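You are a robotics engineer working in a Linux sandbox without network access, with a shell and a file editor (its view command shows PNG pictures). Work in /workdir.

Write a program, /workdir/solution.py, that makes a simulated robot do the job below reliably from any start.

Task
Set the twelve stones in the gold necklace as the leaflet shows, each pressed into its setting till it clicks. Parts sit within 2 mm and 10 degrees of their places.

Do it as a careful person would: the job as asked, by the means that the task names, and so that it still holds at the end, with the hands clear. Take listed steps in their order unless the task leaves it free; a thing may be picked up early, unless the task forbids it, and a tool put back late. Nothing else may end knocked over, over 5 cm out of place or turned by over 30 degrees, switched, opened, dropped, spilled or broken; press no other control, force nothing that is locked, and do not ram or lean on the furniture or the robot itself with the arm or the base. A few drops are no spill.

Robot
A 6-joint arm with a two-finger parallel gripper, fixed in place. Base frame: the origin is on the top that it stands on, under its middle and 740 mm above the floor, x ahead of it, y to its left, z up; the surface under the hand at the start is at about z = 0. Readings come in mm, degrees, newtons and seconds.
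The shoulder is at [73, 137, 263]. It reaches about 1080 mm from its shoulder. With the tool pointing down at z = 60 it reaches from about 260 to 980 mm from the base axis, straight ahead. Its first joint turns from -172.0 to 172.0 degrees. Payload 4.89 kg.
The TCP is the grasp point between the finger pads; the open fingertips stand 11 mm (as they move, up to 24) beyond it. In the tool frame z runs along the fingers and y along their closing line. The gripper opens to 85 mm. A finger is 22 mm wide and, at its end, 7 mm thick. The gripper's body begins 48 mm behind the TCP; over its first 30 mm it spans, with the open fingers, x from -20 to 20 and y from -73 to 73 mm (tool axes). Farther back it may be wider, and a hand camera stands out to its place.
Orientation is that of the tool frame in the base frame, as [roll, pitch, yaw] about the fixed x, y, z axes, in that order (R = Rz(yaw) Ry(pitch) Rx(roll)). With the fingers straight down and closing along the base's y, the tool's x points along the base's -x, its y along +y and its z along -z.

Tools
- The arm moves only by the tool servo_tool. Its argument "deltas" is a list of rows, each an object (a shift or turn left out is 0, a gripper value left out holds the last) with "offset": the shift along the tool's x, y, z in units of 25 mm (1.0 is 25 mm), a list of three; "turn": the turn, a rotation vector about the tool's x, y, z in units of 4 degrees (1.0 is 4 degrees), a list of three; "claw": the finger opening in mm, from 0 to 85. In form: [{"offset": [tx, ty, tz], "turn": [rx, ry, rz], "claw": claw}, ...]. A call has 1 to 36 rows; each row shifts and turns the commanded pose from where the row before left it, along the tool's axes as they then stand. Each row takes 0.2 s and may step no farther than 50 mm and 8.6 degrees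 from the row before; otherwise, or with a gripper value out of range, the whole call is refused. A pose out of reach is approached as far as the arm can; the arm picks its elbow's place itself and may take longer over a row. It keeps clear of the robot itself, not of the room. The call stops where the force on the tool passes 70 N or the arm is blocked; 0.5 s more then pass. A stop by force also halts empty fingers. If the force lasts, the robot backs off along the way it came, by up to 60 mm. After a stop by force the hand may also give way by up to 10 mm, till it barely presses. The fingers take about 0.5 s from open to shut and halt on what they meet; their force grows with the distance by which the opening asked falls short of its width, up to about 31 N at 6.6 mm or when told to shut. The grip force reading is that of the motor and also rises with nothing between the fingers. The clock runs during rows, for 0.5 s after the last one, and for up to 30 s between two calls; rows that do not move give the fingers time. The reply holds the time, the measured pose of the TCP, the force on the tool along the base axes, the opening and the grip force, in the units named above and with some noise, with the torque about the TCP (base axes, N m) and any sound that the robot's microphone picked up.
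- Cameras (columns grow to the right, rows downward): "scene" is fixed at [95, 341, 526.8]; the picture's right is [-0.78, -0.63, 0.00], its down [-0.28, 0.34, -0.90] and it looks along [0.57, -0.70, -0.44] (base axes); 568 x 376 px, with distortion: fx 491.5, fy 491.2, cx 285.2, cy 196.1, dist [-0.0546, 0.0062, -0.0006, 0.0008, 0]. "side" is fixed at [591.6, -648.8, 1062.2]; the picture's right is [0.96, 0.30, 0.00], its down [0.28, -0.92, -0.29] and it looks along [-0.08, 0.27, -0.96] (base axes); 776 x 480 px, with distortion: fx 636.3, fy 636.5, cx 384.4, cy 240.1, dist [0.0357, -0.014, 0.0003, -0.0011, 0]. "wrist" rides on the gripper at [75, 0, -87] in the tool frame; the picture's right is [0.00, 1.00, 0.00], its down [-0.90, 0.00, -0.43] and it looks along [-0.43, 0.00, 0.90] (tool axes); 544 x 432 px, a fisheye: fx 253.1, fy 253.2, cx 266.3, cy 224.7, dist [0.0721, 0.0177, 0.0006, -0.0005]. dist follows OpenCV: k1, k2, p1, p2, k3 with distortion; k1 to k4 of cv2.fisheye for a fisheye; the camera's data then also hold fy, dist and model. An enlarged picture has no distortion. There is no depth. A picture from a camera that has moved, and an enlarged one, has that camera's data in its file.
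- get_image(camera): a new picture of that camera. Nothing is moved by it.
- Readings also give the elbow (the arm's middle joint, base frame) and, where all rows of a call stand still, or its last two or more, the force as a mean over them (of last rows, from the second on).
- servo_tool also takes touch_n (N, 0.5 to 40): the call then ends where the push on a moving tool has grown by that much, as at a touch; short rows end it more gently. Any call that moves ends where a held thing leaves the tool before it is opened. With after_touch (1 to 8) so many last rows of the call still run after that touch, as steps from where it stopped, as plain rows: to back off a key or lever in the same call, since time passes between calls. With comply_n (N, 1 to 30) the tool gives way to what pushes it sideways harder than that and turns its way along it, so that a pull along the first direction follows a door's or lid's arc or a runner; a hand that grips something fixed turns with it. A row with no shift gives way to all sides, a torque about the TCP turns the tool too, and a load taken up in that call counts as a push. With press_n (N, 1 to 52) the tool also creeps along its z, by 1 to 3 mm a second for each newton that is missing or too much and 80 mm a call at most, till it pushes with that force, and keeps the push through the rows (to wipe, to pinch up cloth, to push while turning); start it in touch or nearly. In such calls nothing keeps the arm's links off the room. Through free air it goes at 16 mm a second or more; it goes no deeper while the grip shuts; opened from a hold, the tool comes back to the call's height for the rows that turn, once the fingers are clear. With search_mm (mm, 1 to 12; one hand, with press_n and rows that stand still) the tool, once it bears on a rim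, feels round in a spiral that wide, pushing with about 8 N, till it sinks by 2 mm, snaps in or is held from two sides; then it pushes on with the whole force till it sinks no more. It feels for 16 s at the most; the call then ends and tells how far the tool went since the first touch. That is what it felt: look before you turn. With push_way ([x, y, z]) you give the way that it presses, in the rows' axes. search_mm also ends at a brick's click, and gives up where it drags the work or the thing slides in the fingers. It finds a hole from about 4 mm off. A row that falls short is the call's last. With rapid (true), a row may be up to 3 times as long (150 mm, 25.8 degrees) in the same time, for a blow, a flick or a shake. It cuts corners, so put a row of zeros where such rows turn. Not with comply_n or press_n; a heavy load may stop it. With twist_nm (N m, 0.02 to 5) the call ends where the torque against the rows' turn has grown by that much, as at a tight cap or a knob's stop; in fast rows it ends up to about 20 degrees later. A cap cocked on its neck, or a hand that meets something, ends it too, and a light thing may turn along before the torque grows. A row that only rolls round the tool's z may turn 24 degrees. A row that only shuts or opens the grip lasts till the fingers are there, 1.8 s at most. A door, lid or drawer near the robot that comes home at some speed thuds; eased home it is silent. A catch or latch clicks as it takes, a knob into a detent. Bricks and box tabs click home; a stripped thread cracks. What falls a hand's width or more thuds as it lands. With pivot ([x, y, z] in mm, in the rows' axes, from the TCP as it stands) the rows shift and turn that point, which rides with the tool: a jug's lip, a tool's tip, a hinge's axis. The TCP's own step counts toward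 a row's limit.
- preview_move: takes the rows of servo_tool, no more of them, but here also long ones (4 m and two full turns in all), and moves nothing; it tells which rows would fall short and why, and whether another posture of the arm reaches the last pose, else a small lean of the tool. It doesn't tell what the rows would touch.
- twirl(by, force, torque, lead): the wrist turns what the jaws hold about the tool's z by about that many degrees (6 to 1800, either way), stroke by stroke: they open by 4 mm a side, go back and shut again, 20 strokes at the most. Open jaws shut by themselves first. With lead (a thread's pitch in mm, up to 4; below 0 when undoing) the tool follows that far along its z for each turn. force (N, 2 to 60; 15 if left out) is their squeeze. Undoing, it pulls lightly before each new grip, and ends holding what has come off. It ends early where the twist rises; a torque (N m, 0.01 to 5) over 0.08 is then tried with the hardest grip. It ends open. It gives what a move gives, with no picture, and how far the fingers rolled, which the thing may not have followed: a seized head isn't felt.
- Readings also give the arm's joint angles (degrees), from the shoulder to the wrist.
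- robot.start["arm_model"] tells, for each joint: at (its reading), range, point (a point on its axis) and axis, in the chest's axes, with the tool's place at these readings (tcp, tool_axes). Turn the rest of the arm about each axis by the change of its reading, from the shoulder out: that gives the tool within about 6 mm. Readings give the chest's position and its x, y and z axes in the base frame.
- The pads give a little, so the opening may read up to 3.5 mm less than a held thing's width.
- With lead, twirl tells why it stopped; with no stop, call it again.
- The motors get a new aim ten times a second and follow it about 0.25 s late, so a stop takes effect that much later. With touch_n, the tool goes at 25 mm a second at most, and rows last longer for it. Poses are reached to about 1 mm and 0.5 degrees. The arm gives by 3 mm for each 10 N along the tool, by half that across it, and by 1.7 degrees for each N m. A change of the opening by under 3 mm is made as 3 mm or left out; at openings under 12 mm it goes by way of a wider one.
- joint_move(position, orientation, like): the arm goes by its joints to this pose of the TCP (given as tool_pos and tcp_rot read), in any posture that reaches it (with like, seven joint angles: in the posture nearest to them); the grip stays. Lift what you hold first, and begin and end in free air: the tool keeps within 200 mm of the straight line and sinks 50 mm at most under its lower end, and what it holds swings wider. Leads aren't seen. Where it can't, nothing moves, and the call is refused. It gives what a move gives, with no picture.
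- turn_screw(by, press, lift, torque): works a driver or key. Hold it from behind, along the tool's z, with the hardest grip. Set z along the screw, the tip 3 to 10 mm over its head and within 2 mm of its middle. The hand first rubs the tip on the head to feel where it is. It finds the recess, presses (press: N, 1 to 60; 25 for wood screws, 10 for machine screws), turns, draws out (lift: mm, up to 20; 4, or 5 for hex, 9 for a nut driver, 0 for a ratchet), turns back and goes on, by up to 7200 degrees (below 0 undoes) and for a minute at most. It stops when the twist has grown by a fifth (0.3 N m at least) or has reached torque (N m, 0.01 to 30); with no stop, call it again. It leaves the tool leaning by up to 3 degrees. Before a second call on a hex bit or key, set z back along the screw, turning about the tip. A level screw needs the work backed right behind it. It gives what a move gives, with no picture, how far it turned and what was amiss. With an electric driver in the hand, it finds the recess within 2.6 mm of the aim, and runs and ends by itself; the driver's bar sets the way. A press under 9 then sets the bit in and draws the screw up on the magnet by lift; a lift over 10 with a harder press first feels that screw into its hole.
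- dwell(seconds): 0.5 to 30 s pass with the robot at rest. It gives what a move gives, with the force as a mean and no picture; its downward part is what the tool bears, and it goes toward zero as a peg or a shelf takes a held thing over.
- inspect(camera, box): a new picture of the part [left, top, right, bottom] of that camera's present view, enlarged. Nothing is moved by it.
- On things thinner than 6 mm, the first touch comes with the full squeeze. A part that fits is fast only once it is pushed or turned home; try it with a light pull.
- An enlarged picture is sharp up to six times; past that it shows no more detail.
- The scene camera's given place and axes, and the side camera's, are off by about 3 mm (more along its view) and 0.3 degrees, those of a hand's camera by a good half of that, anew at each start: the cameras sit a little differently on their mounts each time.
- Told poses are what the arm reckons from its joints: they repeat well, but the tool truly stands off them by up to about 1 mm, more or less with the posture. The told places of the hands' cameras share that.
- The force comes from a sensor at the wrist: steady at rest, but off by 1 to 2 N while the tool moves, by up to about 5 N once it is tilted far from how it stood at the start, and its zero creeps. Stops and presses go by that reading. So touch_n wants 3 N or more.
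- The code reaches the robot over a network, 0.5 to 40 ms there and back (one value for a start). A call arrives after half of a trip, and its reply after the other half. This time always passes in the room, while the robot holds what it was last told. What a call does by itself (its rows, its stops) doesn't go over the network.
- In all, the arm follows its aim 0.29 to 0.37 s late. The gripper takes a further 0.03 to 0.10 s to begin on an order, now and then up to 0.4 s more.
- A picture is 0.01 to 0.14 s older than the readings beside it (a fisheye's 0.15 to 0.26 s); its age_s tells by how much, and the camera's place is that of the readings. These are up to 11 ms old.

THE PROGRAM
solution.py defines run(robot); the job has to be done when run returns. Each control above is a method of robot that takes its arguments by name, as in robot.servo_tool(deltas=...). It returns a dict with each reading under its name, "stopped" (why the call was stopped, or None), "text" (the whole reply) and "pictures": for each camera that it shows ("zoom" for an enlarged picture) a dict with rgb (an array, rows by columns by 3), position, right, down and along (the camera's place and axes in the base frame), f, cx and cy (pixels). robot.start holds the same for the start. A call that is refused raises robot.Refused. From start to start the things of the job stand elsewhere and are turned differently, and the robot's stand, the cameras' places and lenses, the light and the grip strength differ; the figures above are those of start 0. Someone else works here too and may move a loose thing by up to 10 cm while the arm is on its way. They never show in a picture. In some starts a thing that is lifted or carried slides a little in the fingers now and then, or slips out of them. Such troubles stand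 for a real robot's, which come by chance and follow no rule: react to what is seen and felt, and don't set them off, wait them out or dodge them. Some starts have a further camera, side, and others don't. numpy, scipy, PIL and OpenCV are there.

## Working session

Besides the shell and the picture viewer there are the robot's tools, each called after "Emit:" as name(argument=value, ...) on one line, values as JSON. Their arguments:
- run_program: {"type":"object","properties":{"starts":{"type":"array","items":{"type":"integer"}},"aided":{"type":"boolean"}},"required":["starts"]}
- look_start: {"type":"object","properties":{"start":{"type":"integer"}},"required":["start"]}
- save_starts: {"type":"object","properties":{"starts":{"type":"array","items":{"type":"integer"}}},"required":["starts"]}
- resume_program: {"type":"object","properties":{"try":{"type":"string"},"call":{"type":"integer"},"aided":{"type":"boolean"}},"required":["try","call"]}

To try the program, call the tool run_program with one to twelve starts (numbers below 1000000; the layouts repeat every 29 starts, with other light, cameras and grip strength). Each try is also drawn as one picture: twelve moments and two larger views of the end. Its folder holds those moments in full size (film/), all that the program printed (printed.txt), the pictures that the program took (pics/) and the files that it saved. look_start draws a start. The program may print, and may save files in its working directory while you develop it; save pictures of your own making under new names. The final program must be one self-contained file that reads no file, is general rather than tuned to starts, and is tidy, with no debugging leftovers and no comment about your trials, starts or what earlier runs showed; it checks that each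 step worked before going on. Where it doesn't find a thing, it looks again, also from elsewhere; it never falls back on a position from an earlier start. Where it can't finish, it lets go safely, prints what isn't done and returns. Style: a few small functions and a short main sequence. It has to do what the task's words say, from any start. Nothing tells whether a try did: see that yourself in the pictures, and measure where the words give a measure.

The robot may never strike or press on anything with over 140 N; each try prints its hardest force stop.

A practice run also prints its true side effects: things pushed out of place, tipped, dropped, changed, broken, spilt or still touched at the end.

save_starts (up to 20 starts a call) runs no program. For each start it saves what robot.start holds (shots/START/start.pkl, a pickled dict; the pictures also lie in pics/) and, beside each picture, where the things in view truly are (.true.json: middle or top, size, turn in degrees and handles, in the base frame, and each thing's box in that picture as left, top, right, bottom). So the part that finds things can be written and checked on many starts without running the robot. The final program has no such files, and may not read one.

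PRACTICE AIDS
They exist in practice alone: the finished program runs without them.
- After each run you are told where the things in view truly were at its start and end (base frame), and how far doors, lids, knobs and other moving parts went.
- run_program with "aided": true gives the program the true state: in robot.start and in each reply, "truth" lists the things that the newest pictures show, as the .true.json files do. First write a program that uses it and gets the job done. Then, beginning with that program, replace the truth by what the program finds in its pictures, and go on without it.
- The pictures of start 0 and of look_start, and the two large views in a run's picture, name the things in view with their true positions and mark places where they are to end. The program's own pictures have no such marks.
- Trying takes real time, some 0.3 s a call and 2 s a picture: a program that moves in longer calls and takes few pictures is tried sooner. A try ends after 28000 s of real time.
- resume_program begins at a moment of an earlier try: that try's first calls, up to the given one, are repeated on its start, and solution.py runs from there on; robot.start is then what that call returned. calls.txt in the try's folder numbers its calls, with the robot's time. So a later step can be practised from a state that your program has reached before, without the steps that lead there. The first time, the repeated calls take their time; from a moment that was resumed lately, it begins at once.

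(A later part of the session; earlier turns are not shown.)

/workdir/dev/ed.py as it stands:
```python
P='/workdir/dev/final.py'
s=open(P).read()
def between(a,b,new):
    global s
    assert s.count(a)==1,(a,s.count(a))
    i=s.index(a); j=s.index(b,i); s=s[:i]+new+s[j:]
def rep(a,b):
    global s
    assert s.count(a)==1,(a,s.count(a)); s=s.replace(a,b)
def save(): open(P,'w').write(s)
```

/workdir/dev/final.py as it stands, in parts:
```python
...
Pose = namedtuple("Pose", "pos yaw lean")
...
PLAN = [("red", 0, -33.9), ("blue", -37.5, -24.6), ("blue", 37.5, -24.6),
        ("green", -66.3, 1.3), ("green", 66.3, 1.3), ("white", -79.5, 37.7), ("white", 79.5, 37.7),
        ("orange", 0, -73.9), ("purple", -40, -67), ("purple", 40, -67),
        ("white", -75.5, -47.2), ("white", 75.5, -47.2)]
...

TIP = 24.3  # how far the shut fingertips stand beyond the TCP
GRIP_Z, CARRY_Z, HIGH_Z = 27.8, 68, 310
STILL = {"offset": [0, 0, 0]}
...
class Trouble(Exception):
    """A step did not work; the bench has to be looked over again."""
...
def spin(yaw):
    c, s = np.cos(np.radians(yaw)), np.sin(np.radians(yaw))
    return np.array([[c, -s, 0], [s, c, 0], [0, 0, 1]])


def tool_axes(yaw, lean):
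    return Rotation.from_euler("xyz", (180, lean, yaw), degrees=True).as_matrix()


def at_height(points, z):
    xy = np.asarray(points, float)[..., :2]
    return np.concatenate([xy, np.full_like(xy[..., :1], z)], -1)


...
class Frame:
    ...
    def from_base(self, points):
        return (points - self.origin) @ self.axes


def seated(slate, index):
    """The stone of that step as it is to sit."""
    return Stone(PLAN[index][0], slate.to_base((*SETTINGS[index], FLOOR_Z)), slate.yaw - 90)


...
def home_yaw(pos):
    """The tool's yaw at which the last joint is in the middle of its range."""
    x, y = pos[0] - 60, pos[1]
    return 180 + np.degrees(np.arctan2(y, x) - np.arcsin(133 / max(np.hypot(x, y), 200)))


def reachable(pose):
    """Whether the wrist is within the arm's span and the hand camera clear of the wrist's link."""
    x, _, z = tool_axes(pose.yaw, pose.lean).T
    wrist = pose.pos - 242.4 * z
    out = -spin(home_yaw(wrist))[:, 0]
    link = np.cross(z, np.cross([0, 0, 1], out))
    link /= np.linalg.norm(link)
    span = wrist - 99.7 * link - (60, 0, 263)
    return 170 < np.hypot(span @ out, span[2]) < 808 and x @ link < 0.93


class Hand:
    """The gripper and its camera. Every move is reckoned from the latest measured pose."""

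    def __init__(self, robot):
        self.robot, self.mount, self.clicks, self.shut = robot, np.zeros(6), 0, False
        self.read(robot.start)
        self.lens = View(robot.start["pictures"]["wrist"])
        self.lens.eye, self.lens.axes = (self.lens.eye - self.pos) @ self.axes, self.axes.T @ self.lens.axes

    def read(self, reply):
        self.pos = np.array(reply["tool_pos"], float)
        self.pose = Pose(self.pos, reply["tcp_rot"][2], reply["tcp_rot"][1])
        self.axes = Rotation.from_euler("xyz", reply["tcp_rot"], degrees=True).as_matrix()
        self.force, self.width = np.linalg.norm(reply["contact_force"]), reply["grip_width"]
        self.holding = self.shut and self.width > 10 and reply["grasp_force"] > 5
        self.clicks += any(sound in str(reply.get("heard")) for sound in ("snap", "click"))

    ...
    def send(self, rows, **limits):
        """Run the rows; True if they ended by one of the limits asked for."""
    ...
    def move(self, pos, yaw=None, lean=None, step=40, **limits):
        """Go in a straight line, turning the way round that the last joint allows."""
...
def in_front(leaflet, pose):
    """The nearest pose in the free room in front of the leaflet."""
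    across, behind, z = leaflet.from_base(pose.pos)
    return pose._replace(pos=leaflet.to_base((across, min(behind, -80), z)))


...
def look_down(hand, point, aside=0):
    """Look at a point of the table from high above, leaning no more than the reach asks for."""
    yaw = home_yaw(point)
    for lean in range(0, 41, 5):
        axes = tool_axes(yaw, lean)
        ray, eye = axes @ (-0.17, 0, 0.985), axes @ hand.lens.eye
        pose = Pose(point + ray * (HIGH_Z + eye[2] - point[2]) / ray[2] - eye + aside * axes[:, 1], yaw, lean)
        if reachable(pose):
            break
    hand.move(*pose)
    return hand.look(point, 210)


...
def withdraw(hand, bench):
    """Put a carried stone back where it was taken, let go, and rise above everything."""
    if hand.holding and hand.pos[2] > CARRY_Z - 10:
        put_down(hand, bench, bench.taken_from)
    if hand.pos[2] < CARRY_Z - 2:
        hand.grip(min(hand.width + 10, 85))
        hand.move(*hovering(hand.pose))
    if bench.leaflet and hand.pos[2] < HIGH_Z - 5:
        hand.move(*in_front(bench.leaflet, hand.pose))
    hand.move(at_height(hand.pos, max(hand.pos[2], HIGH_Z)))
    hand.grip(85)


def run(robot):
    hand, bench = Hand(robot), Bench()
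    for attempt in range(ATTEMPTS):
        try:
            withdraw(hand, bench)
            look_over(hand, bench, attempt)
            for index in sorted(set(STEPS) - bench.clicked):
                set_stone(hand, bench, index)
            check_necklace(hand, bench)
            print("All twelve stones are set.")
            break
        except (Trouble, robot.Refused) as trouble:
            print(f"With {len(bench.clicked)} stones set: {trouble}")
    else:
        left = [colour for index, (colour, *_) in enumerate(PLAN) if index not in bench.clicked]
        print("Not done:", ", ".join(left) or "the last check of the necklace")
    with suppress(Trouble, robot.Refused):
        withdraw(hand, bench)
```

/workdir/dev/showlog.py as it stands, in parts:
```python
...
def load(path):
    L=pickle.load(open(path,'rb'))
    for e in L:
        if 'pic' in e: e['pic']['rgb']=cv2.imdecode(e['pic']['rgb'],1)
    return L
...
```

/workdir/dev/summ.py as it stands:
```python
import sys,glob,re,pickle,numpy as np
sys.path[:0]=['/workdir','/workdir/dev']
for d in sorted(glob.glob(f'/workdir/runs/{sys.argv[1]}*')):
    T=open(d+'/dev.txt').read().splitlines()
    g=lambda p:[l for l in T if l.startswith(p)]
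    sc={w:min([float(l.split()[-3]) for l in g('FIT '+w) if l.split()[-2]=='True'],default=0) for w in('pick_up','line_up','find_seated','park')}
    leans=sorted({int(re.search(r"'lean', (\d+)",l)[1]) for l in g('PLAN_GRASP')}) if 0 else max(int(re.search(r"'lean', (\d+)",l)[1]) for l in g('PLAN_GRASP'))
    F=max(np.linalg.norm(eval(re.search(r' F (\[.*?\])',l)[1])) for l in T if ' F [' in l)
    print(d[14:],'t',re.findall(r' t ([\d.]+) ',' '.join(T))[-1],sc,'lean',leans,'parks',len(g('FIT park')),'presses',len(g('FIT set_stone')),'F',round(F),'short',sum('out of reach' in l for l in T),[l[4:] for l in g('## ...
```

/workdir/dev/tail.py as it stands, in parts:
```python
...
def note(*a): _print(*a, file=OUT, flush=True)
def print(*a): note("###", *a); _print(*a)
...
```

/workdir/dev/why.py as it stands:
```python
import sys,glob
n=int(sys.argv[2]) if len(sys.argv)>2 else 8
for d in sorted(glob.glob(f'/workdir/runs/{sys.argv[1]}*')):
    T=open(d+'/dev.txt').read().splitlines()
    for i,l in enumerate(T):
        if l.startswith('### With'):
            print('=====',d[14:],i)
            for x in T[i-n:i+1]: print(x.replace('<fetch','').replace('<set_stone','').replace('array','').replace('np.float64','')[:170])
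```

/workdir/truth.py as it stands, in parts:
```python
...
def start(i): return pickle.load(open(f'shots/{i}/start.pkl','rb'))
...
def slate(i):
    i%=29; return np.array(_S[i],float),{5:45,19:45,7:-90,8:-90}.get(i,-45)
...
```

```bash
cd /workdir && python3 dev/summ.py 016; python3 dev/why.py 016 4 | cut -c1-200; sed -n 1,100p runs/015_start77/dev.txt | grep -v FIND_FLOORS | cut -c1-200; grep -c "out of reach" runs/01[456]*/dev.txt | grep -v ':0'
```

```text
016_start63 t 422.0 {'pick_up': 0.73, 'line_up': 0.68, 'find_seated': 0.79, 'park': 0.78} lean 15 parks 3 presses 0 F 5 short 0 [] All twelve
016_start65 t 447.2 {'pick_up': 0.74, 'line_up': 0.59, 'find_seated': 0.78, 'park': 0.88} lean 15 parks 1 presses 3 F 41 short 2 [] All twelve
016_start80 t 550.8 {'pick_up': 0.73, 'line_up': 0.65, 'find_seated': 0.8, 'park': 0.87} lean 40 parks 2 presses 5 F 42 short 0 ['With 0 stones set: the red stone is not where it was'] All twelve
016_start81 t 558.0 {'pick_up': 0.7, 'line_up': 0.67, 'find_seated': 0.7, 'park': 0.78} lean 30 parks 3 presses 2 F 49 short 1 ['With 10 stones set: the white stone is not where it was'] All twelve
016_start82 t 496.9 {'pick_up': 0.7, 'line_up': 0.64, 'find_seated': 0.75, 'park': 0.79} lean 5 parks 2 presses 2 F 35 short 0 [] All twelve
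016_start83 t 419.1 {'pick_up': 0.73, 'line_up': 0.65, 'find_seated': 0.77, 'park': 0.9} lean 10 parks 1 presses 1 F 46 short 0 [] All twelve
016_start84 t 535.3 {'pick_up': 0.73, 'line_up': 0.68, 'find_seated': 0.75, 'park': 0.82} lean 25 parks 2 presses 2 F 51 short 1 ['With 4 stones set: the green stone is not where it was'] All twelve
016_start85 t 412.2 {'pick_up': 0.71, 'line_up': 0.63, 'find_seated': 0.74, 'park': 0.9} lean 5 parks 1 presses 1 F 39 short 0 [] All twelve
016_start86 t 571.1 {'pick_up': 0.73, 'line_up': 0.65, 'find_seated': 0.77, 'park': 0.81} lean 35 parks 3 presses 4 F 47 short 0 ['With 0 stones set: the red stone is not where it was'] All twelve
===== 016_start80 52
   travel<approach<pick_up t 58.9 [ 391.5 -277.9   67.4] 168 0 F [0.3, 0.1, -0.2] w 24.4 0.0   
   travel<approach<pick_up t 60.1 [ 392.8 -278.1   68.5] 168 0 F [-0.1, 0.1, -0.4] w 24.4 0.1   
   pic 20 pick_up 
FIT pick_up red [ 2.6 -1. ] 72 0.02 False False
### With 0 stones set: the red stone is not where it was
===== 016_start81 342
   grip<approach<pick_up t 440.9 [ 688.5 -400.6   68.3] -134 0 F [0.0, -0.3, -0.9] w 28.0 0.1   
   travel<approach<pick_up t 443.0 [ 780.  -536.3   67.4] -135 0 F [-0.2, 0.1, -0.1] w 28.0 0.2   
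   pic 48 pick_up 
FIT pick_up white [-5.6 -6. ] 0 0.04 False False
### With 10 stones set: the white stone is not where it was
===== 016_start84 196
PLAN_GRASP ('green', ([258.2, -38. ,   0. ]), 'turn', -26, 'lean', 0, True, 'room', 101.0) cpu 0.0
   travel<approach<pick_up t 243.1 [ 792.  -536.1   67. ] -161 0 F [-0.4, -0.4, -0.6] w 25.1 0.1   
   pic 34 pick_up 
FIT pick_up green [-3.4 -5. ] 27 0.04 False False
### With 4 stones set: the green stone is not where it was
===== 016_start86 51
   travel<approach<pick_up t 57.5 [533.2 -13.  309.9] 164 0 F [0.9, -0.4, 0.5] w 25.2 0.1   
   travel<approach<pick_up t 60.0 [472.3   6.8  68.2] 174 0 F [0.1, -0.4, 0.7] w 25.2 0.0   
   pic 20 pick_up 
FIT pick_up red [6.  5.4] 50 0.02 False False
### With 0 stones set: the red stone is not where it was
   withdraw t 1.3 [481.3 354.5 316.8] -180 0 F [0.0, 0.2, 0.0] w 85.0 0.0   
   grip<withdraw t 2.4 [481.3 354.5 316.8] -180 0 F [0.0, 0.0, -0.1] w 85.0 0.1   
   pic 0 guess_slate 
   pic 1 guess_slate 
   pic 2 guess_slate 
   look_down<guess_slate<look_over t 9.3 [257.4 641.  309.9] -118 0 F [0.4, 0.0, 0.1] w 85.0 0.1   
   pic 3 look_down 
   measure_slate<look_over t 13.8 [245.8 648.7 309.6] -42 0 F [-0.1, -0.2, 0.0] w 85.0 0.0   
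   pic 4 measure_slate 
   measure_slate<look_over t 16.8 [268.2 654.1 170.3] -100 0 F [-0.1, 0.2, 0.1] w 85.0 0.0   
   pic 5 measure_slate 
   measure_slate<look_over t 21.3 [237.2 620.5 190.3] 10 0 F [0.2, 0.1, -0.2] w 85.0 0.0   
   pic 6 measure_slate 
MEASURE_SLATE (True, (array([253.8, 636.7]), np.float64(45.3)), [0.44, -1.27, 0.98, -0.06, -0.14, -0.07], {0, 1, 2, 3, 4, 5, 6, 7, 8, 9, 10, 11}) cpu 0.9
   find_leaflet<look_over t 24.5 [239.7 651.7 339.8] -44 25 F [1.0, 0.7, -0.3] w 85.0 0.1   
   pic 7 find_leaflet 
FIND_LEAFLET (array([108., 179.]), np.float64(6.6)) cpu 0.9
   look_down<find_stones<look_over t 28.5 [259.3 656.  310.3] -116 0 F [0.1, 0.7, 0.1] w 85.0 0.1   
   pic 8 look_down 
   look_down<find_stones<look_over t 30.0 [195.9 685.6 309.8] -115 0 F [0.3, -0.1, -0.1] w 85.0 0.0   
   pic 9 look_down 
   look_down<find_stones<look_over t 32.5 [362.  834.9 310.1] -116 15 F [0.4, -0.3, 0.4] w 85.0 0.1   
   pic 10 look_down 
   look_down<find_stones<look_over t 34.0 [299.  865.3 310.4] -116 15 F [0.4, -0.6, -0.1] w 85.0 0.1   
   pic 11 look_down 
   look_down<find_stones<look_over t 37.1 [595.  663.3 308.9] -135 5 F [0.2, 0.1, -0.2] w 85.0 0.1   
   pic 12 look_down 
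   look_down<find_stones<look_over t 38.6 [546.7 712.8 310.1] -136 5 F [0.7, -0.5, 0.0] w 85.0 0.0   
   pic 13 look_down 
   look_down<find_stones<look_over t 41.3 [443.9 453.3 310.4] -140 0 F [0.3, -0.1, 0.1] w 85.0 0.2   
   pic 14 look_down 
   look_down<find_stones<look_over t 42.9 [399.2 506.  310.3] -140 0 F [0.0, 0.2, -0.3] w 85.0 0.0   
   pic 15 look_down 
   look_down<find_stones<look_over t 45.3 [240.1 309.3 310.6] -138 0 F [0.4, 0.7, 0.1] w 85.0 0.1   ['out of reach']
   pic 16 look_down 
   look_down<find_stones<look_over t 46.3 [240.2 309.4 310.5] -138 0 F [0.2, 0.6, 0.3] w 85.0 0.0   ['out of reach']
   pic 17 look_down 
   look_down<find_stones<look_over t 47.4 [239.6 310.5 310.7] -138 0 F [0.6, 0.4, 0.0] w 85.0 0.0   ['out of reach']
   pic 18 look_down 
   look_down<find_stones<look_over t 48.3 [239.6 310.4 310.7] -138 0 F [0.6, 0.4, -0.2] w 85.0 0.0   ['out of reach']
   pic 19 look_down 
FIND_STONES [('blue', 27, -206, 0, 0), ('purple', -208, 154, 0, 0), ('purple', -247, 36, 0, 0), ('green', 188, 113, 0, 0), ('blue', 259, -11, 0, 0), ('green', -194, -59, 0, 0), ('red', -346, -23, 0, 0
PLAN_GRASP ('red', array([-345.9,  -22.9,    0. ]), 'turn', 73, 'lean', 0, True, 'room', 31.6) cpu 0.0
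   grip<approach<pick_up t 52.8 [239.6 310.4 310.6] -138 0 F [0.4, 0.4, -0.1] w 25.0 0.0   
   travel<approach<pick_up t 53.7 [239.6 310.4 310.6] -138 0 F [0.6, 0.3, 0.0] w 25.0 0.0   ['out of reach']
   travel<approach<pick_up t 54.6 [238.7 309.9 310.4] -137 0 F [0.1, 0.4, 0.3] w 25.0 0.1   ['out of reach']
   travel<approach<pick_up t 55.5 [238.8 309.9 310.4] -137 0 F [0.5, 0.3, 0.3] w 25.0 0.0   ['out of reach']
   travel<approach<pick_up t 56.4 [238.8 309.9 310.4] -137 0 F [0.4, 0.4, 0.2] w 25.0 0.0   ['out of reach']
### With 0 stones set: a place was out of reach
   withdraw t 57.6 [238.8 309.9 310.4] -137 0 F [0.4, 0.3, 0.2] w 25.0 0.2   
   grip<withdraw t 59.1 [238.7 309.9 310.4] -137 0 F [0.5, 0.6, 0.2] w 85.0 0.1   
   measure_slate<look_over t 62.8 [244.8 646.2 308.8] -45 0 F [0.6, 0.2, 0.0] w 85.0 0.0   
   pic 20 measure_slate 
   measure_slate<look_over t 65.8 [269.3 653.5 170.3] -100 0 F [0.4, 0.3, 0.3] w 85.0 0.2   
   pic 21 measure_slate 
   measure_slate<look_over t 70.2 [237.6 621.7 190.4] 10 0 F [0.7, 0.7, 0.1] w 85.0 0.0   
   pic 22 measure_slate 
MEASURE_SLATE (True, (array([253.9, 636.8]), np.float64(45.2)), [-0.34, -0.94, 0.87, -0.01, -0.03, -0.01], {0, 1, 2, 3, 4, 5, 6, 7, 8, 9, 10, 11}) cpu 0.9
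   find_leaflet<look_over t 73.4 [204.4 684.4 339.6] -45 25 F [1.3, 0.6, 0.0] w 85.0 0.0   
   pic 23 find_leaflet 
FIND_LEAFLET (array([106.5, 179. ]), np.float64(6.6)) cpu 0.9
   look_down<find_stones<look_over t 77.4 [222.7 693.3 309.7] -111 0 F [0.4, -0.2, 0.5] w 85.0 0.0   
   pic 24 look_down 
   look_down<find_stones<look_over t 79.0 [158.3 718.8 309.7] -111 0 F [0.7, 0.5, 0.2] w 85.0 0.1   
   pic 25 look_down 
   look_down<find_stones<look_over t 81.4 [331.  868.1 309.2] -114 15 F [0.5, -0.2, 0.0] w 85.0 0.0   
   pic 26 look_down 
   look_down<find_stones<look_over t 83.0 [265.1 896.6 309.7] -113 15 F [0.8, -0.2, 0.2] w 85.0 0.1   
   pic 27 look_down 
   look_down<find_stones<look_over t 86.0 [560.7 697.4 310.6] -132 5 F [0.1, 0.2, 0.2] w 85.0 0.1   
   pic 28 look_down 
   look_down<find_stones<look_over t 87.6 [509.5 744.3 310.1] -132 4 F [0.6, -0.3, 0.3] w 85.0 0.1   
   pic 29 look_down 
   look_down<find_stones<look_over t 90.2 [409.2 490.  309. ] -135 0 F [0.7, 0.6, 0.4] w 85.0 0.2   
   pic 30 look_down 
   look_down<find_stones<look_over t 91.8 [360.6 539.1 309.9] -135 0 F [0.3, 0.4, 0.1] w 85.0 0.1   
   pic 31 look_down 
   look_down<find_stones<look_over t 94.1 [203.9 345.3 310.4] -129 0 F [0.5, 0.5, -0.2] w 85.0 0.1   ['out of reach']
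   pic 32 look_down 
   look_down<find_stones<look_over t 95.0 [202.4 345.8 310.4] -129 0 F [0.4, 0.6, 0.2] w 85.0 0.2   ['out of reach']
   pic 33 look_down 
   look_down<find_stones<look_over t 97.9 [-30.9 562.  308.7] -91 0 F [0.7, 0.4, 0.5] w 85.0 0.1   
   pic 34 look_down 
   look_down<find_stones<look_over t 99.4 [-100.5  563.6  310. ] -90 0 F [0.8, 0.4, 0.1] w 85.0 0.1   
   pic 35 look_down 
FIND_STONES [('blue', 27, -206, 0, 0), ('purple', -207, 154, 0, 0), ('green', 188, 113, 0, 0), ('green', -194, -59, 0, 0), ('blue', 257, -11, 0, 0), ('red', -347, -23, 0, 1), ('purple', -245, 37, 0, 0
PLAN_GRASP ('red', array([-346.7,  -22.9,    0. ]), 'turn', 73, 'lean', 0, True, 'room', 31.8) cpu 0.0
   grip<approach<pick_up t 103.7 [-100.5  563.6  309.9] -90 0 F [1.0, 0.4, 0.1] w 25.0 0.1   
   travel<approach<pick_up t 105.6 [ 15.7 471.9 309.6] -90 0 F [0.2, 0.8, 0.1] w 25.0 0.3   
   travel<approach<pick_up t 109.9 [ 26.3 375.5  68.3] 28 0 F [0.3, 0.4, 0.5] w 25.0 0.0   
   pic 36 pick_up 
FIT pick_up red [0.4 1.6] 0 0.79 True True
PLAN_GRASP ('red', array([-345.2,  -22.1,    0. ]), 'turn', 73, 'lean', 0, True, 'room', 33.1) cpu 0.0
   pick_up<fetch<set_stone t 113.3 [ 26.9 376.6  27.2] 28 0 F [0.0, 0.5, 0.2] w 25.0 0.0   
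runs/014_start62/dev.txt:1
runs/014_start66/dev.txt:2
runs/015_start77/dev.txt:11
runs/016_start65/dev.txt:2
runs/016_start81/dev.txt:1
runs/016_start84/dev.txt:1
```

```bash
cd /workdir && grep -H -B1 -A1 "out of reach" runs/01[46]*/dev.txt | cut -c1-170; ls runs/015_start77; grep -n -i "reach" runs/015_start77/calls.txt | head -5 | cut -c1-400; sed -n 28,34p runs/015_start77/calls.txt | cut -c1-300; python3 - <<'EOF'
import pickle,glob
for f in sorted(glob.glob('shots/19/start.pkl')):
    s=pickle.load(open(f,'rb')); print(s['text'][:1200]); print(s['arm_model'])
EOF
```

```text
runs/014_start62/dev.txt-   travel<approach<pick_up t 239.0 [ 895.2 -135.8   62.9] -140 45 F [-7.4, -18.4, 5.7] w 62.9 12.8   
runs/014_start62/dev.txt:### With 4 stones set: a place was out of reach
runs/014_start62/dev.txt-   travel<put_down<withdraw t 240.2 [ 839.7 -176.2   59.2] -139 45 F [-1.6, -0.6, -0.1] w 35.1 0.0 stopped in row 3: the held thing left the tool
--
runs/014_start66/dev.txt-   pic 15 look_down 
runs/014_start66/dev.txt:   look_down<find_stones<look_over t 44.6 [  51.9 -433.4  310.1] 73 0 F [0.2, -0.6, -0.2] w 85.3 0.0   ['out of reach']
runs/014_start66/dev.txt-   pic 16 look_down 
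runs/014_start66/dev.txt:   look_down<find_stones<look_over t 45.5 [  52.9 -431.5  310.3] 73 0 F [0.0, -0.8, 0.1] w 85.3 0.2   ['out of reach']
runs/014_start66/dev.txt-   pic 17 look_down 
--
runs/016_start65/dev.txt-   pic 15 look_down 
runs/016_start65/dev.txt:   look_down<find_stones<look_over t 45.4 [  52.  -431.7  311. ] 72 0 F [0.3, -0.8, 0.6] w 85.2 0.2   ['out of reach']
runs/016_start65/dev.txt-   pic 16 look_down 
runs/016_start65/dev.txt:   look_down<find_stones<look_over t 46.3 [  55.3 -429.7  311.2] 72 0 F [0.4, -0.6, 0.7] w 85.2 0.1   ['out of reach']
runs/016_start65/dev.txt-   pic 17 look_down 
--
runs/016_start81/dev.txt-   withdraw t 444.4 [ 780.1 -536.2   67.6] -135 0 F [-0.1, 0.2, -0.2] w 28.0 0.0   
runs/016_start81/dev.txt:   withdraw t 446.3 [ 779.3 -535.7  245.2] -135 0 F [0.1, -0.4, -0.5] w 28.0 0.1   ['out of reach']
runs/016_start81/dev.txt-   grip<withdraw t 447.8 [ 779.1 -535.6  245.2] -135 0 F [0.1, -0.3, -0.3] w 85.2 0.1   
--
runs/016_start84/dev.txt-   withdraw t 244.7 [ 792.1 -535.9   67.2] -161 0 F [0.1, -1.1, -0.9] w 25.1 0.0   
runs/016_start84/dev.txt:   withdraw t 246.6 [ 789.6 -535.2  217.1] -161 0 F [-0.2, -0.8, -0.6] w 25.1 0.1   ['out of reach']
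runs/016_start84/dev.txt-   grip<withdraw t 248.1 [ 789.6 -535.1  217. ] -161 0 F [-0.2, -0.9, -0.8] w 85.1 0.1   
calls.txt
dev.txt
film
film.png
log.pkl
pics
printed.txt
solution.py
28 41.3 s servo_tool
29 41.3 s inspect
30 42.9 s servo_tool
31 42.9 s inspect
32 45.3 s servo_tool
33 45.4 s inspect
34 46.3 s servo_tool
time: 0.0
tool_pos: [486.4, 315.9, 251.5]
tcp_rot: [180.0, -0.1, 180.0]
contact_force: [0.3, 0.1, -0.2]
moment: [-0.02, 0.05, -0.01]
grip_width: 85.0
grasp_force: 0.0
joint angles: [21.9, 9.5, 0.0, 109.3, 118.7, 89.9, 21.8]
elbow: [122.2, 32.9, 682.0]
chest position: [-0.1, -0.0, 263.1]
chest axes: [[1.0, 0.0002, 0.0], [-0.0002, 1.0, 0.0], [0.0, 0.0, 1.0]]
{'at': [21.85, 9.48, 0.0, 109.26, 118.67, 89.93, 21.82], 'range': [[-170.0, 170.0], [-95.0, 112.0], [0.0, 0.0], [2.0, 164.0], [-66.0, 273.0], [-170.0, 170.0], [-175.0, 175.0]], 'point': [[60.0, 0.0, 0.0], [8.6, 128.1, 0.0], [8.6, 128.1, 0.0], [122.4, 32.5, 419.2], [441.4, 160.5, 230.7], [394.1, 278.3, 230.7], [486.7, 315.6, 130.6]], 'axis': [[0.0, 0.0, 1.0], [-0.3722, 0.9282, 0.0], [0.0, 0.0, 0.0], [-0.3722, 0.9282, 0.0], [0.3722, -0.9282, 0.0], [-0.9282, -0.3722, 0.0013], [-0.0017, 0.0007, -1.0]], 'slides': [False, False, False, False, False, False, False], 'tcp': [486.5, 315.7, -11.4], 'tool_axes': [[-1.0, -0.0005, 0.0017], [-0.0005, 1.0, 0.0007], [-0.0017, 0.0007, -1.0]]}
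```

View /workdir/runs/015_start77/film.png

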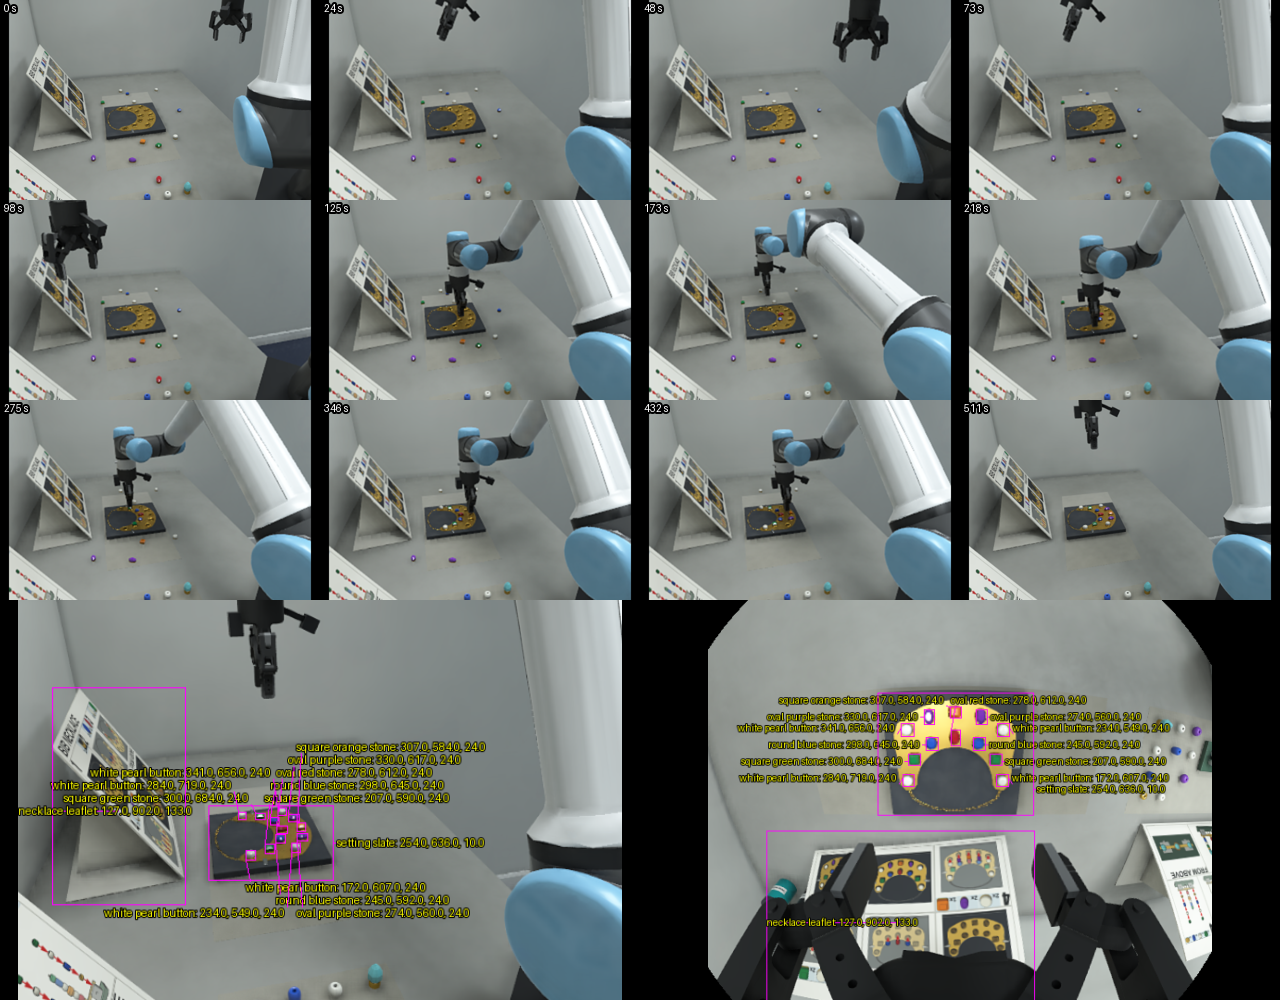

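```bash
cd /workdir && python3 - <<'EOF'
import pickle,glob,json,numpy as np
np.set_printoptions(suppress=True,precision=0,linewidth=200)
for n in range(29):
    s=pickle.load(open(f'shots/{n}/start.pkl','rb'))
    sl=None
    for f in glob.glob(f'shots/{n}/**/*.true.json',recursive=True):
        for t in json.load(open(f)) if isinstance(json.load(open(f)),list) else json.load(open(f)).get('things',[]):
            if 'slate' in t['name']: sl=t
    print(n,np.array(s['pictures']['scene']['position']),np.array(s['tool_pos']),sl and (np.array(sl['centre']),sl['yaw']))
EOF
```

```text
0 [ 95. 341. 527.] [594.  85. 308.] None
1 [-316. -473.  444.] [ 176. -580.  273.] None
2 [ 417. -502. 1058.] [583. 172. 348.] None
3 [-190. -280.  502.] [ 389. -254.  307.] (array([ 636., -255.,   10.]), -45.0)
4 [179. 332. 338.] [ 473. -295.  250.] (array([ 707., -325.,   10.]), -45.0)
5 [-364.  295.  394.] [222. 587. 258.] (array([325., 707.,  10.]), 45.0)
6 [250. 334. 467.] [ 167. -529.  317.] None
7 [-13. 120. 508.] [ 109. -527.  252.] (array([ 270., -630.,   10.]), -90.0)
8 [285. 167. 490.] [ 474. -348.  244.] None
9 [-240. -445.  449.] [ 506. -350.  301.] (array([ 707., -325.,   10.]), -45.0)
10 [-160. -350.  318.] [ 343. -466.  328.] None
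11 [-284. -311.  470.] [577.  50. 280.] None
12 [167. 371. 345.] [ 411. -166.  262.] None
13 [-86. -72. 521.] [ 426. -266.  296.] None
14 [-133.  -32.  421.] [603. -33. 242.] None
15 [-261. -249.  454.] [505.  92. 272.] None
16 [192. 462. 441.] [483. 109. 242.] None
17 [223. 521. 422.] [534. 152. 283.] None
18 [207. 335. 490.] [490. -60. 333.] None
19 [ 201. -271.  430.] [486. 316. 252.] None
20 [167. 359. 419.] [ 230. -447.  322.] None
21 [ 400. -523. 1086.] [566. 154. 276.] None
22 [158. 392. 545.] [627. -74. 299.] (array([ 636., -255.,   10.]), -45.0)
23 [-366. -333.  425.] [548. 122. 263.] None
24 [-286. -277.  337.] [ 248. -379.  286.] None
25 [-151. -347.  419.] [ 320. -358.  336.] None
26 [-39.  64. 472.] [454. -87. 308.] None
27 [ 89. 383. 354.] [ 446. -465.  261.] (array([ 636., -255.,   10.]), -45.0)
28 [-377. -327.  321.] [569. 148. 311.] None
```

```bash
cd /workdir && python3 - <<'EOF'
s=open('dev/final.py').read()
s=s[:s.index('def run(robot):')]+'''
def run(robot):
    print(robot.start['text'][:900])
    r=robot.get_image(camera='wrist'); print(r['text'][:300]); robot.start['pictures']=r['pictures']
    r0=robot.dwell(seconds=0.5); print({k:v for k,v in r0.items() if k not in('text','pictures')})
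    print(robot.get_image(camera='scene')['pictures']['scene']['position'])
    ax=Rotation.from_euler('xyz',r0['tcp_rot'],degrees=True).as_matrix()
    for d in [(-40,0,0),(0,-40,0),(-30,30,0),(30,-30,0),(0,0,-40),(0,0,40),(-30,-30,-40)]:
        print(d,robot.preview_move(deltas=[{'offset':(np.array(d)@ax/25).tolist()}]*3)['text'][:500])
'''
open('solution.py','w').write(s)
EOF
```

```text
(no output)
```

Emit:
resume_program(try="015_start77", call=32)

```text
start 77: the program ran to its end; ended at 47 s after 10 calls; force stops 0; side effects: none; picture: runs/017_start77/film.png
truly, at the start (base frame, mm): white pearl button middle [234.0, 432.0, 6.0], turned -17.0 degrees; square green stone middle [161.0, 458.0, 6.0], turned -96.0 degrees; round blue stone middle [444.0, 812.0, 6.0], turned -5.0 degrees; oval red stone middle [27.0, 376.0, 6.0], turned 118.0 degrees; round blue stone middle [420.0, 511.0, 6.0], turned 36.0 degrees; square green stone middle [307.0, 848.0, 6.0], turned -43.0 degrees; white pearl button middle [455.0, 865.0, 6.0], turned -91.0 degrees; white pearl button middle [387.0, 728.0, 6.0], turned 83.0 degrees; oval purple stone middle [-1.0, 598.0, 6.0], turned 133.0 degrees; square orange stone middle [151.0, 516.0, 6.0], turned 20.0 degrees; oval purple stone middle [55.0, 488.0, 6.0], turned -157.0 degrees; white pearl button middle [563.0, 716.0, 6.0], turned -29.0 degrees
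truly, at the end (base frame, mm): white pearl button middle [234.0, 432.0, 6.0], turned -17.0 degrees; square green stone middle [161.0, 458.0, 6.0], turned -96.0 degrees; round blue stone middle [444.0, 812.0, 6.0], turned -5.0 degrees; oval red stone middle [27.0, 376.0, 6.0], turned 118.0 degrees; round blue stone middle [420.0, 511.0, 6.0], turned 36.0 degrees; square green stone middle [307.0, 848.0, 6.0], turned -43.0 degrees; white pearl button middle [455.0, 865.0, 6.0], turned -91.0 degrees; white pearl button middle [387.0, 728.0, 6.0], turned 83.0 degrees; oval purple stone middle [-1.0, 598.0, 6.0], turned 133.0 degrees; square orange stone middle [151.0, 516.0, 6.0], turned 20.0 degrees; oval purple stone middle [55.0, 488.0, 6.0], turned -157.0 degrees; white pearl button middle [563.0, 716.0, 6.0], turned -29.0 degrees; teal crystal drop middle [31.0, 291.0, 19.0], turned -135.0 degrees; white pearl bead middle [-9.0, 328.0, 8.0], turned -147.0 degrees; white pearl bead middle [-12.0, 251.0, 8.0], turned 180.0 degrees; blue barrel bead middle [-45.0, 284.0, 10.0], turned 70.0 degrees
time: 45.3
tool_pos: [239.9, 309.3, 310.5]
tcp_rot: [179.9, 0.0, -137.5]
contact_force: [0.4, 0.7, 0.1]
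moment: [-0.09, 0.07, -0.01]
grip_width: 85.0
grasp_force: 0.1
joint angles: [37.8, -19.8, 0.0, 126.1, 106.3, 89.9, -4.7]
elbow: [-58.0, -83.1, 663.1]
out of reach, approached as far as the arm can: row 8 (row 8: the arm would meet the robot's body; short by 33.0 mm and 0.0 degrees)
joints allow a turn about the tool's z of: [180.0, -170.0]
chest position: [0.2, 0.1, 262.8]
chest axes: [[1.0, 0.0, 0.0], [0.0, 1.0, 0.0], [0.0, 0.0, 1.0]]
taken
{'stopped': None, 'time': 46.4, 'tool_pos': [240.0, 309.4, 310.4], 'tcp_rot': [179.9, -0.1, -137.5], 'contact_force': [0.4, 0.8, 0.0], 'mean force': [0.34, 0.71, 0.14], 'moment': [-0.1, 0.07, -0.01], 'grip_width': 85.0, 'grasp_force': 0.0, 'joint angles': [37.8, -19.8, 0.0, 126.1, 106.2, 90.0, -4.7], 'elbow': [-58.0, -83.1, 663.1], 'chest position': [0.2, 0.1, 262.8], 'chest axes': [[1.0, 0.0, 0.0], [0.0, 1.0, 0.0], [0.0, 0.0, 1.0]]}
[-379.4  127.   479.7]
(-40, 0, 0) would fall short: row 1, 2, 3 (row 1: the arm would meet the robot's body; short by 40.0 mm and 0.0 degrees; no clear posture reaches the last pose from here; it does with the tool turned by [-22.0, -20.0, 0.0] degrees about the base axes)
(0, -40, 0) would fall short: row 1, 2, 3 (row 1: the arm would meet the robot's body; short by 40.0 mm and 0.0 degrees; another posture of the arm reaches the last pose)
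(-30, 30, 0) would fall short: row 1, 2, 3 (row 1: the arm would meet the robot's body; short by 41.0 mm and 0.0 degrees; another posture of the arm reaches the last pose)
(30, -30, 0) every row is in reach
(0, 0, -40) every row is in reach
(0, 0, 40) would fall short: row 1, 2, 3 (row 1: the arm would meet the robot's body; short by 39.0 mm and 0.0 degrees; no clear posture reaches the last pose from here; it does with the tool turned by [-15.0, 1.0, 0.0] degrees about the base axes)
(-30, -30, -40) would fall short: row 1, 2, 3 (row 1: the arm would meet the robot's body; short by 58.0 mm and 0.0 degrees; no clear posture reaches the last pose from here; it does with the tool turned by [1.0, 15.0, 0.0] degrees about the base axes)
```

```bash
cd /workdir/dev && cat > e16.py <<'EOF'
from ed import *
between('def reachable(pose):','''

class Hand''','''def reachable(pose):
    """Whether the arm gets there without leaning back, and with the hand camera clear of the wrist's link."""
    x, _, z = tool_axes(pose.yaw, pose.lean).T
    wrist = pose.pos - 242.4 * z
    out = -spin(home_yaw(wrist))[:, 0]
    link = np.cross(z, np.cross([0, 0, 1], out))
    link /= np.linalg.norm(link)
    span = wrist - 99.7 * link - SHOULDER
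    ahead, rise = span @ out, span[2]
    return 170 < np.hypot(ahead, rise) < 808 and np.hypot(ahead, rise - UPPER_ARM) > FOREARM and x @ link < 0.93
''')
rep("    x, y = pos[0] - 60, pos[1]\n","    x, y, _ = pos - SHOULDER\n")
rep("TIP = 24.3 ","SHOULDER, UPPER_ARM, FOREARM = np.array([60, 0, 263]), 425, 392\nTIP = 24.3 ")
rep("    for lean in range(0, 41, 5):\n        axes","    for lean in sorted(range(-35, 41, 5), key=abs):\n        axes")
rep('''        hand.move(*in_front(bench.leaflet, hand.pose))
    hand.move(at_height(hand.pos, max(hand.pos[2], HIGH_Z)))
''','''        hand.move(*in_front(bench.leaflet, hand.pose))
        hand.move(at_height(bench.slate.origin, HIGH_Z))
    hand.move(at_height(hand.pos, max(hand.pos[2], HIGH_Z)))
''')
save()
EOF
python3 e16.py && cd .. && python3 - <<'EOF'
import sys; sys.path[:0]=['/workdir/dev']
from final import *
eye=np.array([75,0,-87.])
for r in (150,200,250,300,350,400,450,500,700,900,1000,1100,1200):
    point=np.array([60+r,0,0.]); yaw=home_yaw(point)
    for lean in sorted(range(-35,41,5),key=abs):
        axes=tool_axes(yaw,lean); ray,e=axes@(-0.17,0,0.985),axes@eye
        pose=Pose(point+ray*(HIGH_Z+e[2]-point[2])/ray[2]-e+35*axes[:,1],yaw,lean)
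        if reachable(pose): break
    print(r,lean,pose.pos.round(),reachable(pose))
EOF
```

```text
150 -35 [ 391. -114.  310.] True
200 -35 [ 441. -114.  310.] True
250 -25 [452. -48. 310.] True
300 -20 [479. -20. 310.] True
350 -15 [504.  -1. 310.] True
400 -10 [528.  13. 310.] True
450 -5 [552.  24. 310.] True
500 0 [576.  32. 310.] True
700 0 [773.  33. 310.] True
900 5 [945.  38. 310.] True
1000 15 [987.  45. 310.] True
1100 25 [1022.   52.  310.] True
1200 35 [1041.   60.  310.] True
```

```bash
cd /workdir/dev && cat > e17.py <<'EOF'
from ed import *
rep('''        hand.move(at_height(bench.slate.origin, HIGH_Z))
    hand.move(at_height(hand.pos, max(hand.pos[2], HIGH_Z)))
''','''        hand.move(at_height(bench.slate.origin, HIGH_Z), bench.slate.yaw - 90, 0)
    else:
        hand.move(at_height(hand.pos, max(hand.pos[2], HIGH_Z)))
''')
save()
EOF
python3 e17.py && cat > drop.py <<'EOF'


# ---------------------------------------------------------------- dev: let a carried stone fall, to try the recovery
_line_up, DROPPED = line_up, set()
def line_up(hand, bench, index, held):
    rng = np.random.default_rng(int(abs(hand.pos[0]) * 10))
    if index in DROPPED or len(DROPPED) >= 4 or index not in (0, 3, 6, 8, 10):
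        return _line_up(hand, bench, index, held)
    DROPPED.add(index)
    goal = at_height(seated(bench.slate, index).place, CARRY_Z)
    share = rng.uniform(0.2, 1.0)
    hand.move(*in_front(bench.leaflet, hand.pose))
    way = (goal - hand.pos) * share
    n = int(np.linalg.norm(way) / 40) + 1
    rows = [{"offset": (way / n @ hand.axes / 25).tolist()} for _ in range(n)]
    rows[max(n - 2, 0)]["claw"] = hand.width + 4
    hand.shut = False
    hand.send(rows + [STILL] * 3)
    r = hand.robot.get_image(camera="wrist")
    note("DROP", index, round(share, 2), [(t["name"], bench.slate.from_base(np.array(t["centre"])).round().tolist(), {k: v for k, v in t.items() if k in ("tilt", "lies", "upside", "size")}) for t in r["truth"] if PLAN[index][0] in t["name"]])
    raise Trouble("injected drop")
EOF
cat final.py tail.py drop.py > ../solution.py
```

```text
(no output)
```

Emit:
run_program(starts=[77,65,87,88], aided=true)

```text
start 77: the program ran to its end; ended at 1357 s after 882 calls; force stops 0; side effects: none; picture: runs/018_start77/film.png
truly, at the start (base frame, mm): white pearl button middle [234.0, 432.0, 6.0], turned -17.0 degrees; square green stone middle [161.0, 458.0, 6.0], turned -96.0 degrees; round blue stone middle [444.0, 812.0, 6.0], turned -5.0 degrees; oval red stone middle [27.0, 376.0, 6.0], turned 118.0 degrees; round blue stone middle [420.0, 511.0, 6.0], turned 36.0 degrees; square green stone middle [307.0, 848.0, 6.0], turned -43.0 degrees; white pearl button middle [455.0, 865.0, 6.0], turned -91.0 degrees; white pearl button middle [387.0, 728.0, 6.0], turned 83.0 degrees; oval purple stone middle [-1.0, 598.0, 6.0], turned 133.0 degrees; square orange stone middle [151.0, 516.0, 6.0], turned 20.0 degrees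; oval purple stone middle [55.0, 488.0, 6.0], turned -157.0 degrees; white pearl button middle [563.0, 716.0, 6.0], turned -29.0 degrees
truly, at the end (base frame, mm): white pearl button middle [171.0, 606.0, 24.0], turned -16.0 degrees; square green stone middle [207.0, 590.0, 24.0], turned 135.0 degrees; round blue stone middle [298.0, 645.0, 24.0], turned -4.0 degrees; oval red stone middle [278.0, 612.0, 24.0], turned 45.0 degrees; round blue stone middle [245.0, 592.0, 24.0], turned 37.0 degrees; square green stone middle [300.0, 684.0, 24.0], turned -45.0 degrees; white pearl button middle [455.0, 865.0, 6.0], turned -91.0 degrees; white pearl button middle [284.0, 719.0, 24.0], turned 26.0 degrees; oval purple stone middle [273.0, 560.0, 24.0], turned 45.0 degrees; square orange stone middle [307.0, 584.0, 24.0], turned 45.0 degrees; oval purple stone middle [97.0, 504.0, 7.0], turned 15.0 degrees; white pearl button middle [563.0, 716.0, 6.0], turned -29.0 degrees; setting slate middle [254.0, 636.0, 10.0], turned 45.0 degrees; necklace leaflet middle [127.0, 902.0, 133.0], turned 52.0 degrees
With 0 stones set: injected drop
With 3 stones set: injected drop
With 6 stones set: injected drop
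With 8 stones set: injected drop
With 8 stones set: the purple stone has moved in the fingers
With 9 stones set: the purple stone has moved in the fingers
With 9 stones set: the purple stone is not where it was
With 9 stones set: the purple stone is not where it was
With 9 stones set: the purple stone was not gripped well
With 9 stones set: the purple stone has moved in the fingers
With 9 stones set: the purple stone is not where it was
With 9 stones set: the purple stone has moved in the fingers
With 9 stones set: a place was out of reach
With 9 stones set: the purple stone has moved in the fingers
With 9 stones set: the purple stone was not gripped well
Not done: purple, white, white

start 65: the program ran to its end; ended at 756 s after 483 calls; force stops 0; side effects: none; picture: runs/018_start65/film.png
truly, at the start (base frame, mm): white pearl button middle [270.0, -418.0, 6.0], turned 135.0 degrees; square green stone middle [180.0, -414.0, 6.0], turned 54.0 degrees; round blue stone middle [178.0, -780.0, 6.0], turned 147.0 degrees; oval red stone middle [277.0, -368.0, 6.0], turned 44.0 degrees; round blue stone middle [127.0, -735.0, 6.0], turned -23.0 degrees; square green stone middle [277.0, -814.0, 6.0], turned 106.0 degrees; white pearl button middle [401.0, -780.0, 6.0], turned -140.0 degrees; white pearl button middle [436.0, -887.0, 6.0], turned -77.0 degrees; oval purple stone middle [432.0, -368.0, 6.0], turned 92.0 degrees; square orange stone middle [232.0, -476.0, 6.0], turned -163.0 degrees; oval purple stone middle [106.0, -632.0, 6.0], turned 179.0 degrees; white pearl button middle [85.0, -818.0, 6.0], turned 168.0 degrees
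truly, at the end (base frame, mm): white pearl button middle [307.0, -548.0, 24.0], turned 136.0 degrees; square green stone middle [271.0, -561.0, 24.0], turned 91.0 degrees; round blue stone middle [245.0, -590.0, 24.0], turned 113.0 degrees; oval red stone middle [236.0, -628.0, 24.0], turned 91.0 degrees; round blue stone middle [245.0, -665.0, 24.0], turned -31.0 degrees; square green stone middle [271.0, -694.0, 24.0], turned 90.0 degrees; white pearl button middle [307.0, -707.0, 24.0], turned -144.0 degrees; white pearl button middle [222.0, -703.0, 24.0], turned -120.0 degrees; oval purple stone middle [203.0, -668.0, 24.0], turned 90.0 degrees; square orange stone middle [196.0, -628.0, 24.0], turned 180.0 degrees; oval purple stone middle [203.0, -588.0, 24.0], turned 91.0 degrees; white pearl button middle [222.0, -552.0, 24.0], turned 169.0 degrees; setting slate middle [270.0, -628.0, 10.0], turned -90.0 degrees; necklace leaflet middle [549.0, -630.0, 133.0], turned -90.0 degrees
With 0 stones set: injected drop
With 1 stones set: the blue stone was not gripped well
With 3 stones set: injected drop
With 6 stones set: injected drop
With 8 stones set: injected drop
All twelve stones are set.

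start 87: the program ran to its end; ended at 915 s after 621 calls; force stops 0; side effects: none; picture: runs/018_start87/film.png
truly, at the start (base frame, mm): white pearl button middle [463.0, -201.0, 6.0], turned 47.0 degrees; square green stone middle [338.0, -232.0, 6.0], turned -45.0 degrees; round blue stone middle [635.0, -584.0, 6.0], turned -158.0 degrees; oval red stone middle [472.0, -252.0, 6.0], turned 61.0 degrees; round blue stone middle [815.0, -542.0, 6.0], turned 75.0 degrees; square green stone middle [818.0, -424.0, 6.0], turned 11.0 degrees; white pearl button middle [745.0, -441.0, 6.0], turned -149.0 degrees; white pearl button middle [536.0, -456.0, 6.0], turned 31.0 degrees; oval purple stone middle [471.0, -417.0, 6.0], turned 121.0 degrees; square orange stone middle [359.0, -285.0, 6.0], turned -120.0 degrees; oval purple stone middle [373.0, -339.0, 6.0], turned 147.0 degrees; white pearl button middle [486.0, -467.0, 6.0], turned -126.0 degrees; setting slate middle [636.0, -325.0, 10.0], turned -45.0 degrees; teal crystal drop middle [291.0, -101.0, 19.0], turned 135.0 degrees; necklace leaflet middle [765.0, -97.0, 133.0], turned -37.0 degrees; white pearl bead middle [328.0, -62.0, 8.0], turned 123.0 degrees
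truly, at the end (base frame, mm): white pearl button middle [463.0, -201.0, 6.0], turned 47.0 degrees; square green stone middle [338.0, -232.0, 6.0], turned -45.0 degrees; round blue stone middle [635.0, -584.0, 6.0], turned -158.0 degrees; oval red stone middle [495.0, -203.0, 7.0], turned 173.0 degrees; round blue stone middle [815.0, -542.0, 6.0], turned 75.0 degrees; square green stone middle [818.0, -424.0, 6.0], turned 11.0 degrees; white pearl button middle [745.0, -441.0, 6.0], turned -149.0 degrees; white pearl button middle [536.0, -456.0, 6.0], turned 31.0 degrees; oval purple stone middle [471.0, -417.0, 6.0], turned 121.0 degrees; square orange stone middle [359.0, -285.0, 6.0], turned -120.0 degrees; oval purple stone middle [373.0, -339.0, 6.0], turned 147.0 degrees; white pearl button middle [486.0, -467.0, 6.0], turned -126.0 degrees; setting slate middle [636.0, -325.0, 10.0], turned -45.0 degrees; necklace leaflet middle [765.0, -97.0, 133.0], turned -37.0 degrees
With 0 stones set: injected drop
With 0 stones set: the red stone is not where it was
With 0 stones set: the red stone was not gripped well
With 0 stones set: the red stone was not gripped well
With 0 stones set: the red stone was not gripped well
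With 0 stones set: the red stone is not where it was
With 0 stones set: the red stone is not where it was
With 0 stones set: the red stone is not where it was
With 0 stones set: the red stone was not gripped well
With 0 stones set: the red stone is not where it was
With 0 stones set: the red stone is not where it was
With 0 stones set: the red stone is not where it was
With 0 stones set: the red stone is not where it was
With 0 stones set: the red stone is not where it was
With 0 stones set: the red stone is not where it was
Not done: red, blue, blue, green, green, white, white, orange, purple, purple, white, white

start 88: the program ran to its end; ended at 935 s after 660 calls; force stops 0; side effects: none; picture: runs/018_start88/film.png
truly, at the start (base frame, mm): white pearl button middle [450.0, -207.0, 6.0], turned -168.0 degrees; square green stone middle [358.0, -94.0, 6.0], turned -141.0 degrees; round blue stone middle [775.0, -388.0, 6.0], turned 42.0 degrees; oval red stone middle [501.0, -119.0, 6.0], turned 130.0 degrees; round blue stone middle [738.0, -504.0, 6.0], turned 159.0 degrees; square green stone middle [735.0, -406.0, 6.0], turned 125.0 degrees; white pearl button middle [853.0, -542.0, 6.0], turned 162.0 degrees; white pearl button middle [487.0, -439.0, 6.0], turned -167.0 degrees; oval purple stone middle [554.0, -90.0, 6.0], turned -72.0 degrees; square orange stone middle [444.0, -363.0, 6.0], turned 99.0 degrees; oval purple stone middle [487.0, -170.0, 6.0], turned 166.0 degrees; white pearl button middle [660.0, -443.0, 6.0], turned -15.0 degrees; gold spacer bead middle [397.0, 81.0, 5.0], turned 17.0 degrees; white pearl bead middle [361.0, 118.0, 8.0], turned -173.0 degrees; blue barrel bead middle [366.0, 46.0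, 10.0], turned 79.0 degrees; sun catcher leaflet middle [349.0, 363.0, 133.0], turned -45.0 degrees
truly, at the end (base frame, mm): white pearl button middle [450.0, -207.0, 6.0], turned -168.0 degrees; square green stone middle [358.0, -94.0, 6.0], turned -141.0 degrees; round blue stone middle [775.0, -388.0, 6.0], turned 42.0 degrees; oval red stone middle [540.0, -176.0, 6.0], turned 130.0 degrees; round blue stone middle [738.0, -504.0, 6.0], turned 159.0 degrees; square green stone middle [735.0, -406.0, 6.0], turned 125.0 degrees; white pearl button middle [853.0, -542.0, 6.0], turned 162.0 degrees; white pearl button middle [487.0, -439.0, 6.0], turned -167.0 degrees; oval purple stone middle [554.0, -90.0, 6.0], turned -72.0 degrees; square orange stone middle [444.0, -363.0, 6.0], turned 99.0 degrees; oval purple stone middle [487.0, -170.0, 6.0], turned 166.0 degrees; white pearl button middle [660.0, -443.0, 6.0], turned -15.0 degrees; setting slate middle [637.0, -255.0, 10.0], turned -45.0 degrees; necklace leaflet middle [861.0, -115.0, 133.0], turned -37.0 degrees
With 0 stones set: injected drop
With 0 stones set: something is in the way of the red stone
With 0 stones set: something is in the way of the red stone
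With 0 stones set: something is in the way of the red stone
With 0 stones set: something is in the way of the red stone
With 0 stones set: something is in the way of the red stone
With 0 stones set: something is in the way of the red stone
With 0 stones set: something is in the way of the red stone
With 0 stones set: something is in the way of the red stone
With 0 stones set: something is in the way of the red stone
With 0 stones set: something is in the way of the red stone
With 0 stones set: something is in the way of the red stone
With 0 stones set: something is in the way of the red stone
With 0 stones set: something is in the way of the red stone
With 0 stones set: something is in the way of the red stone
Not done: red, blue, blue, green, green, white, white, orange, purple, purple, white, white
```

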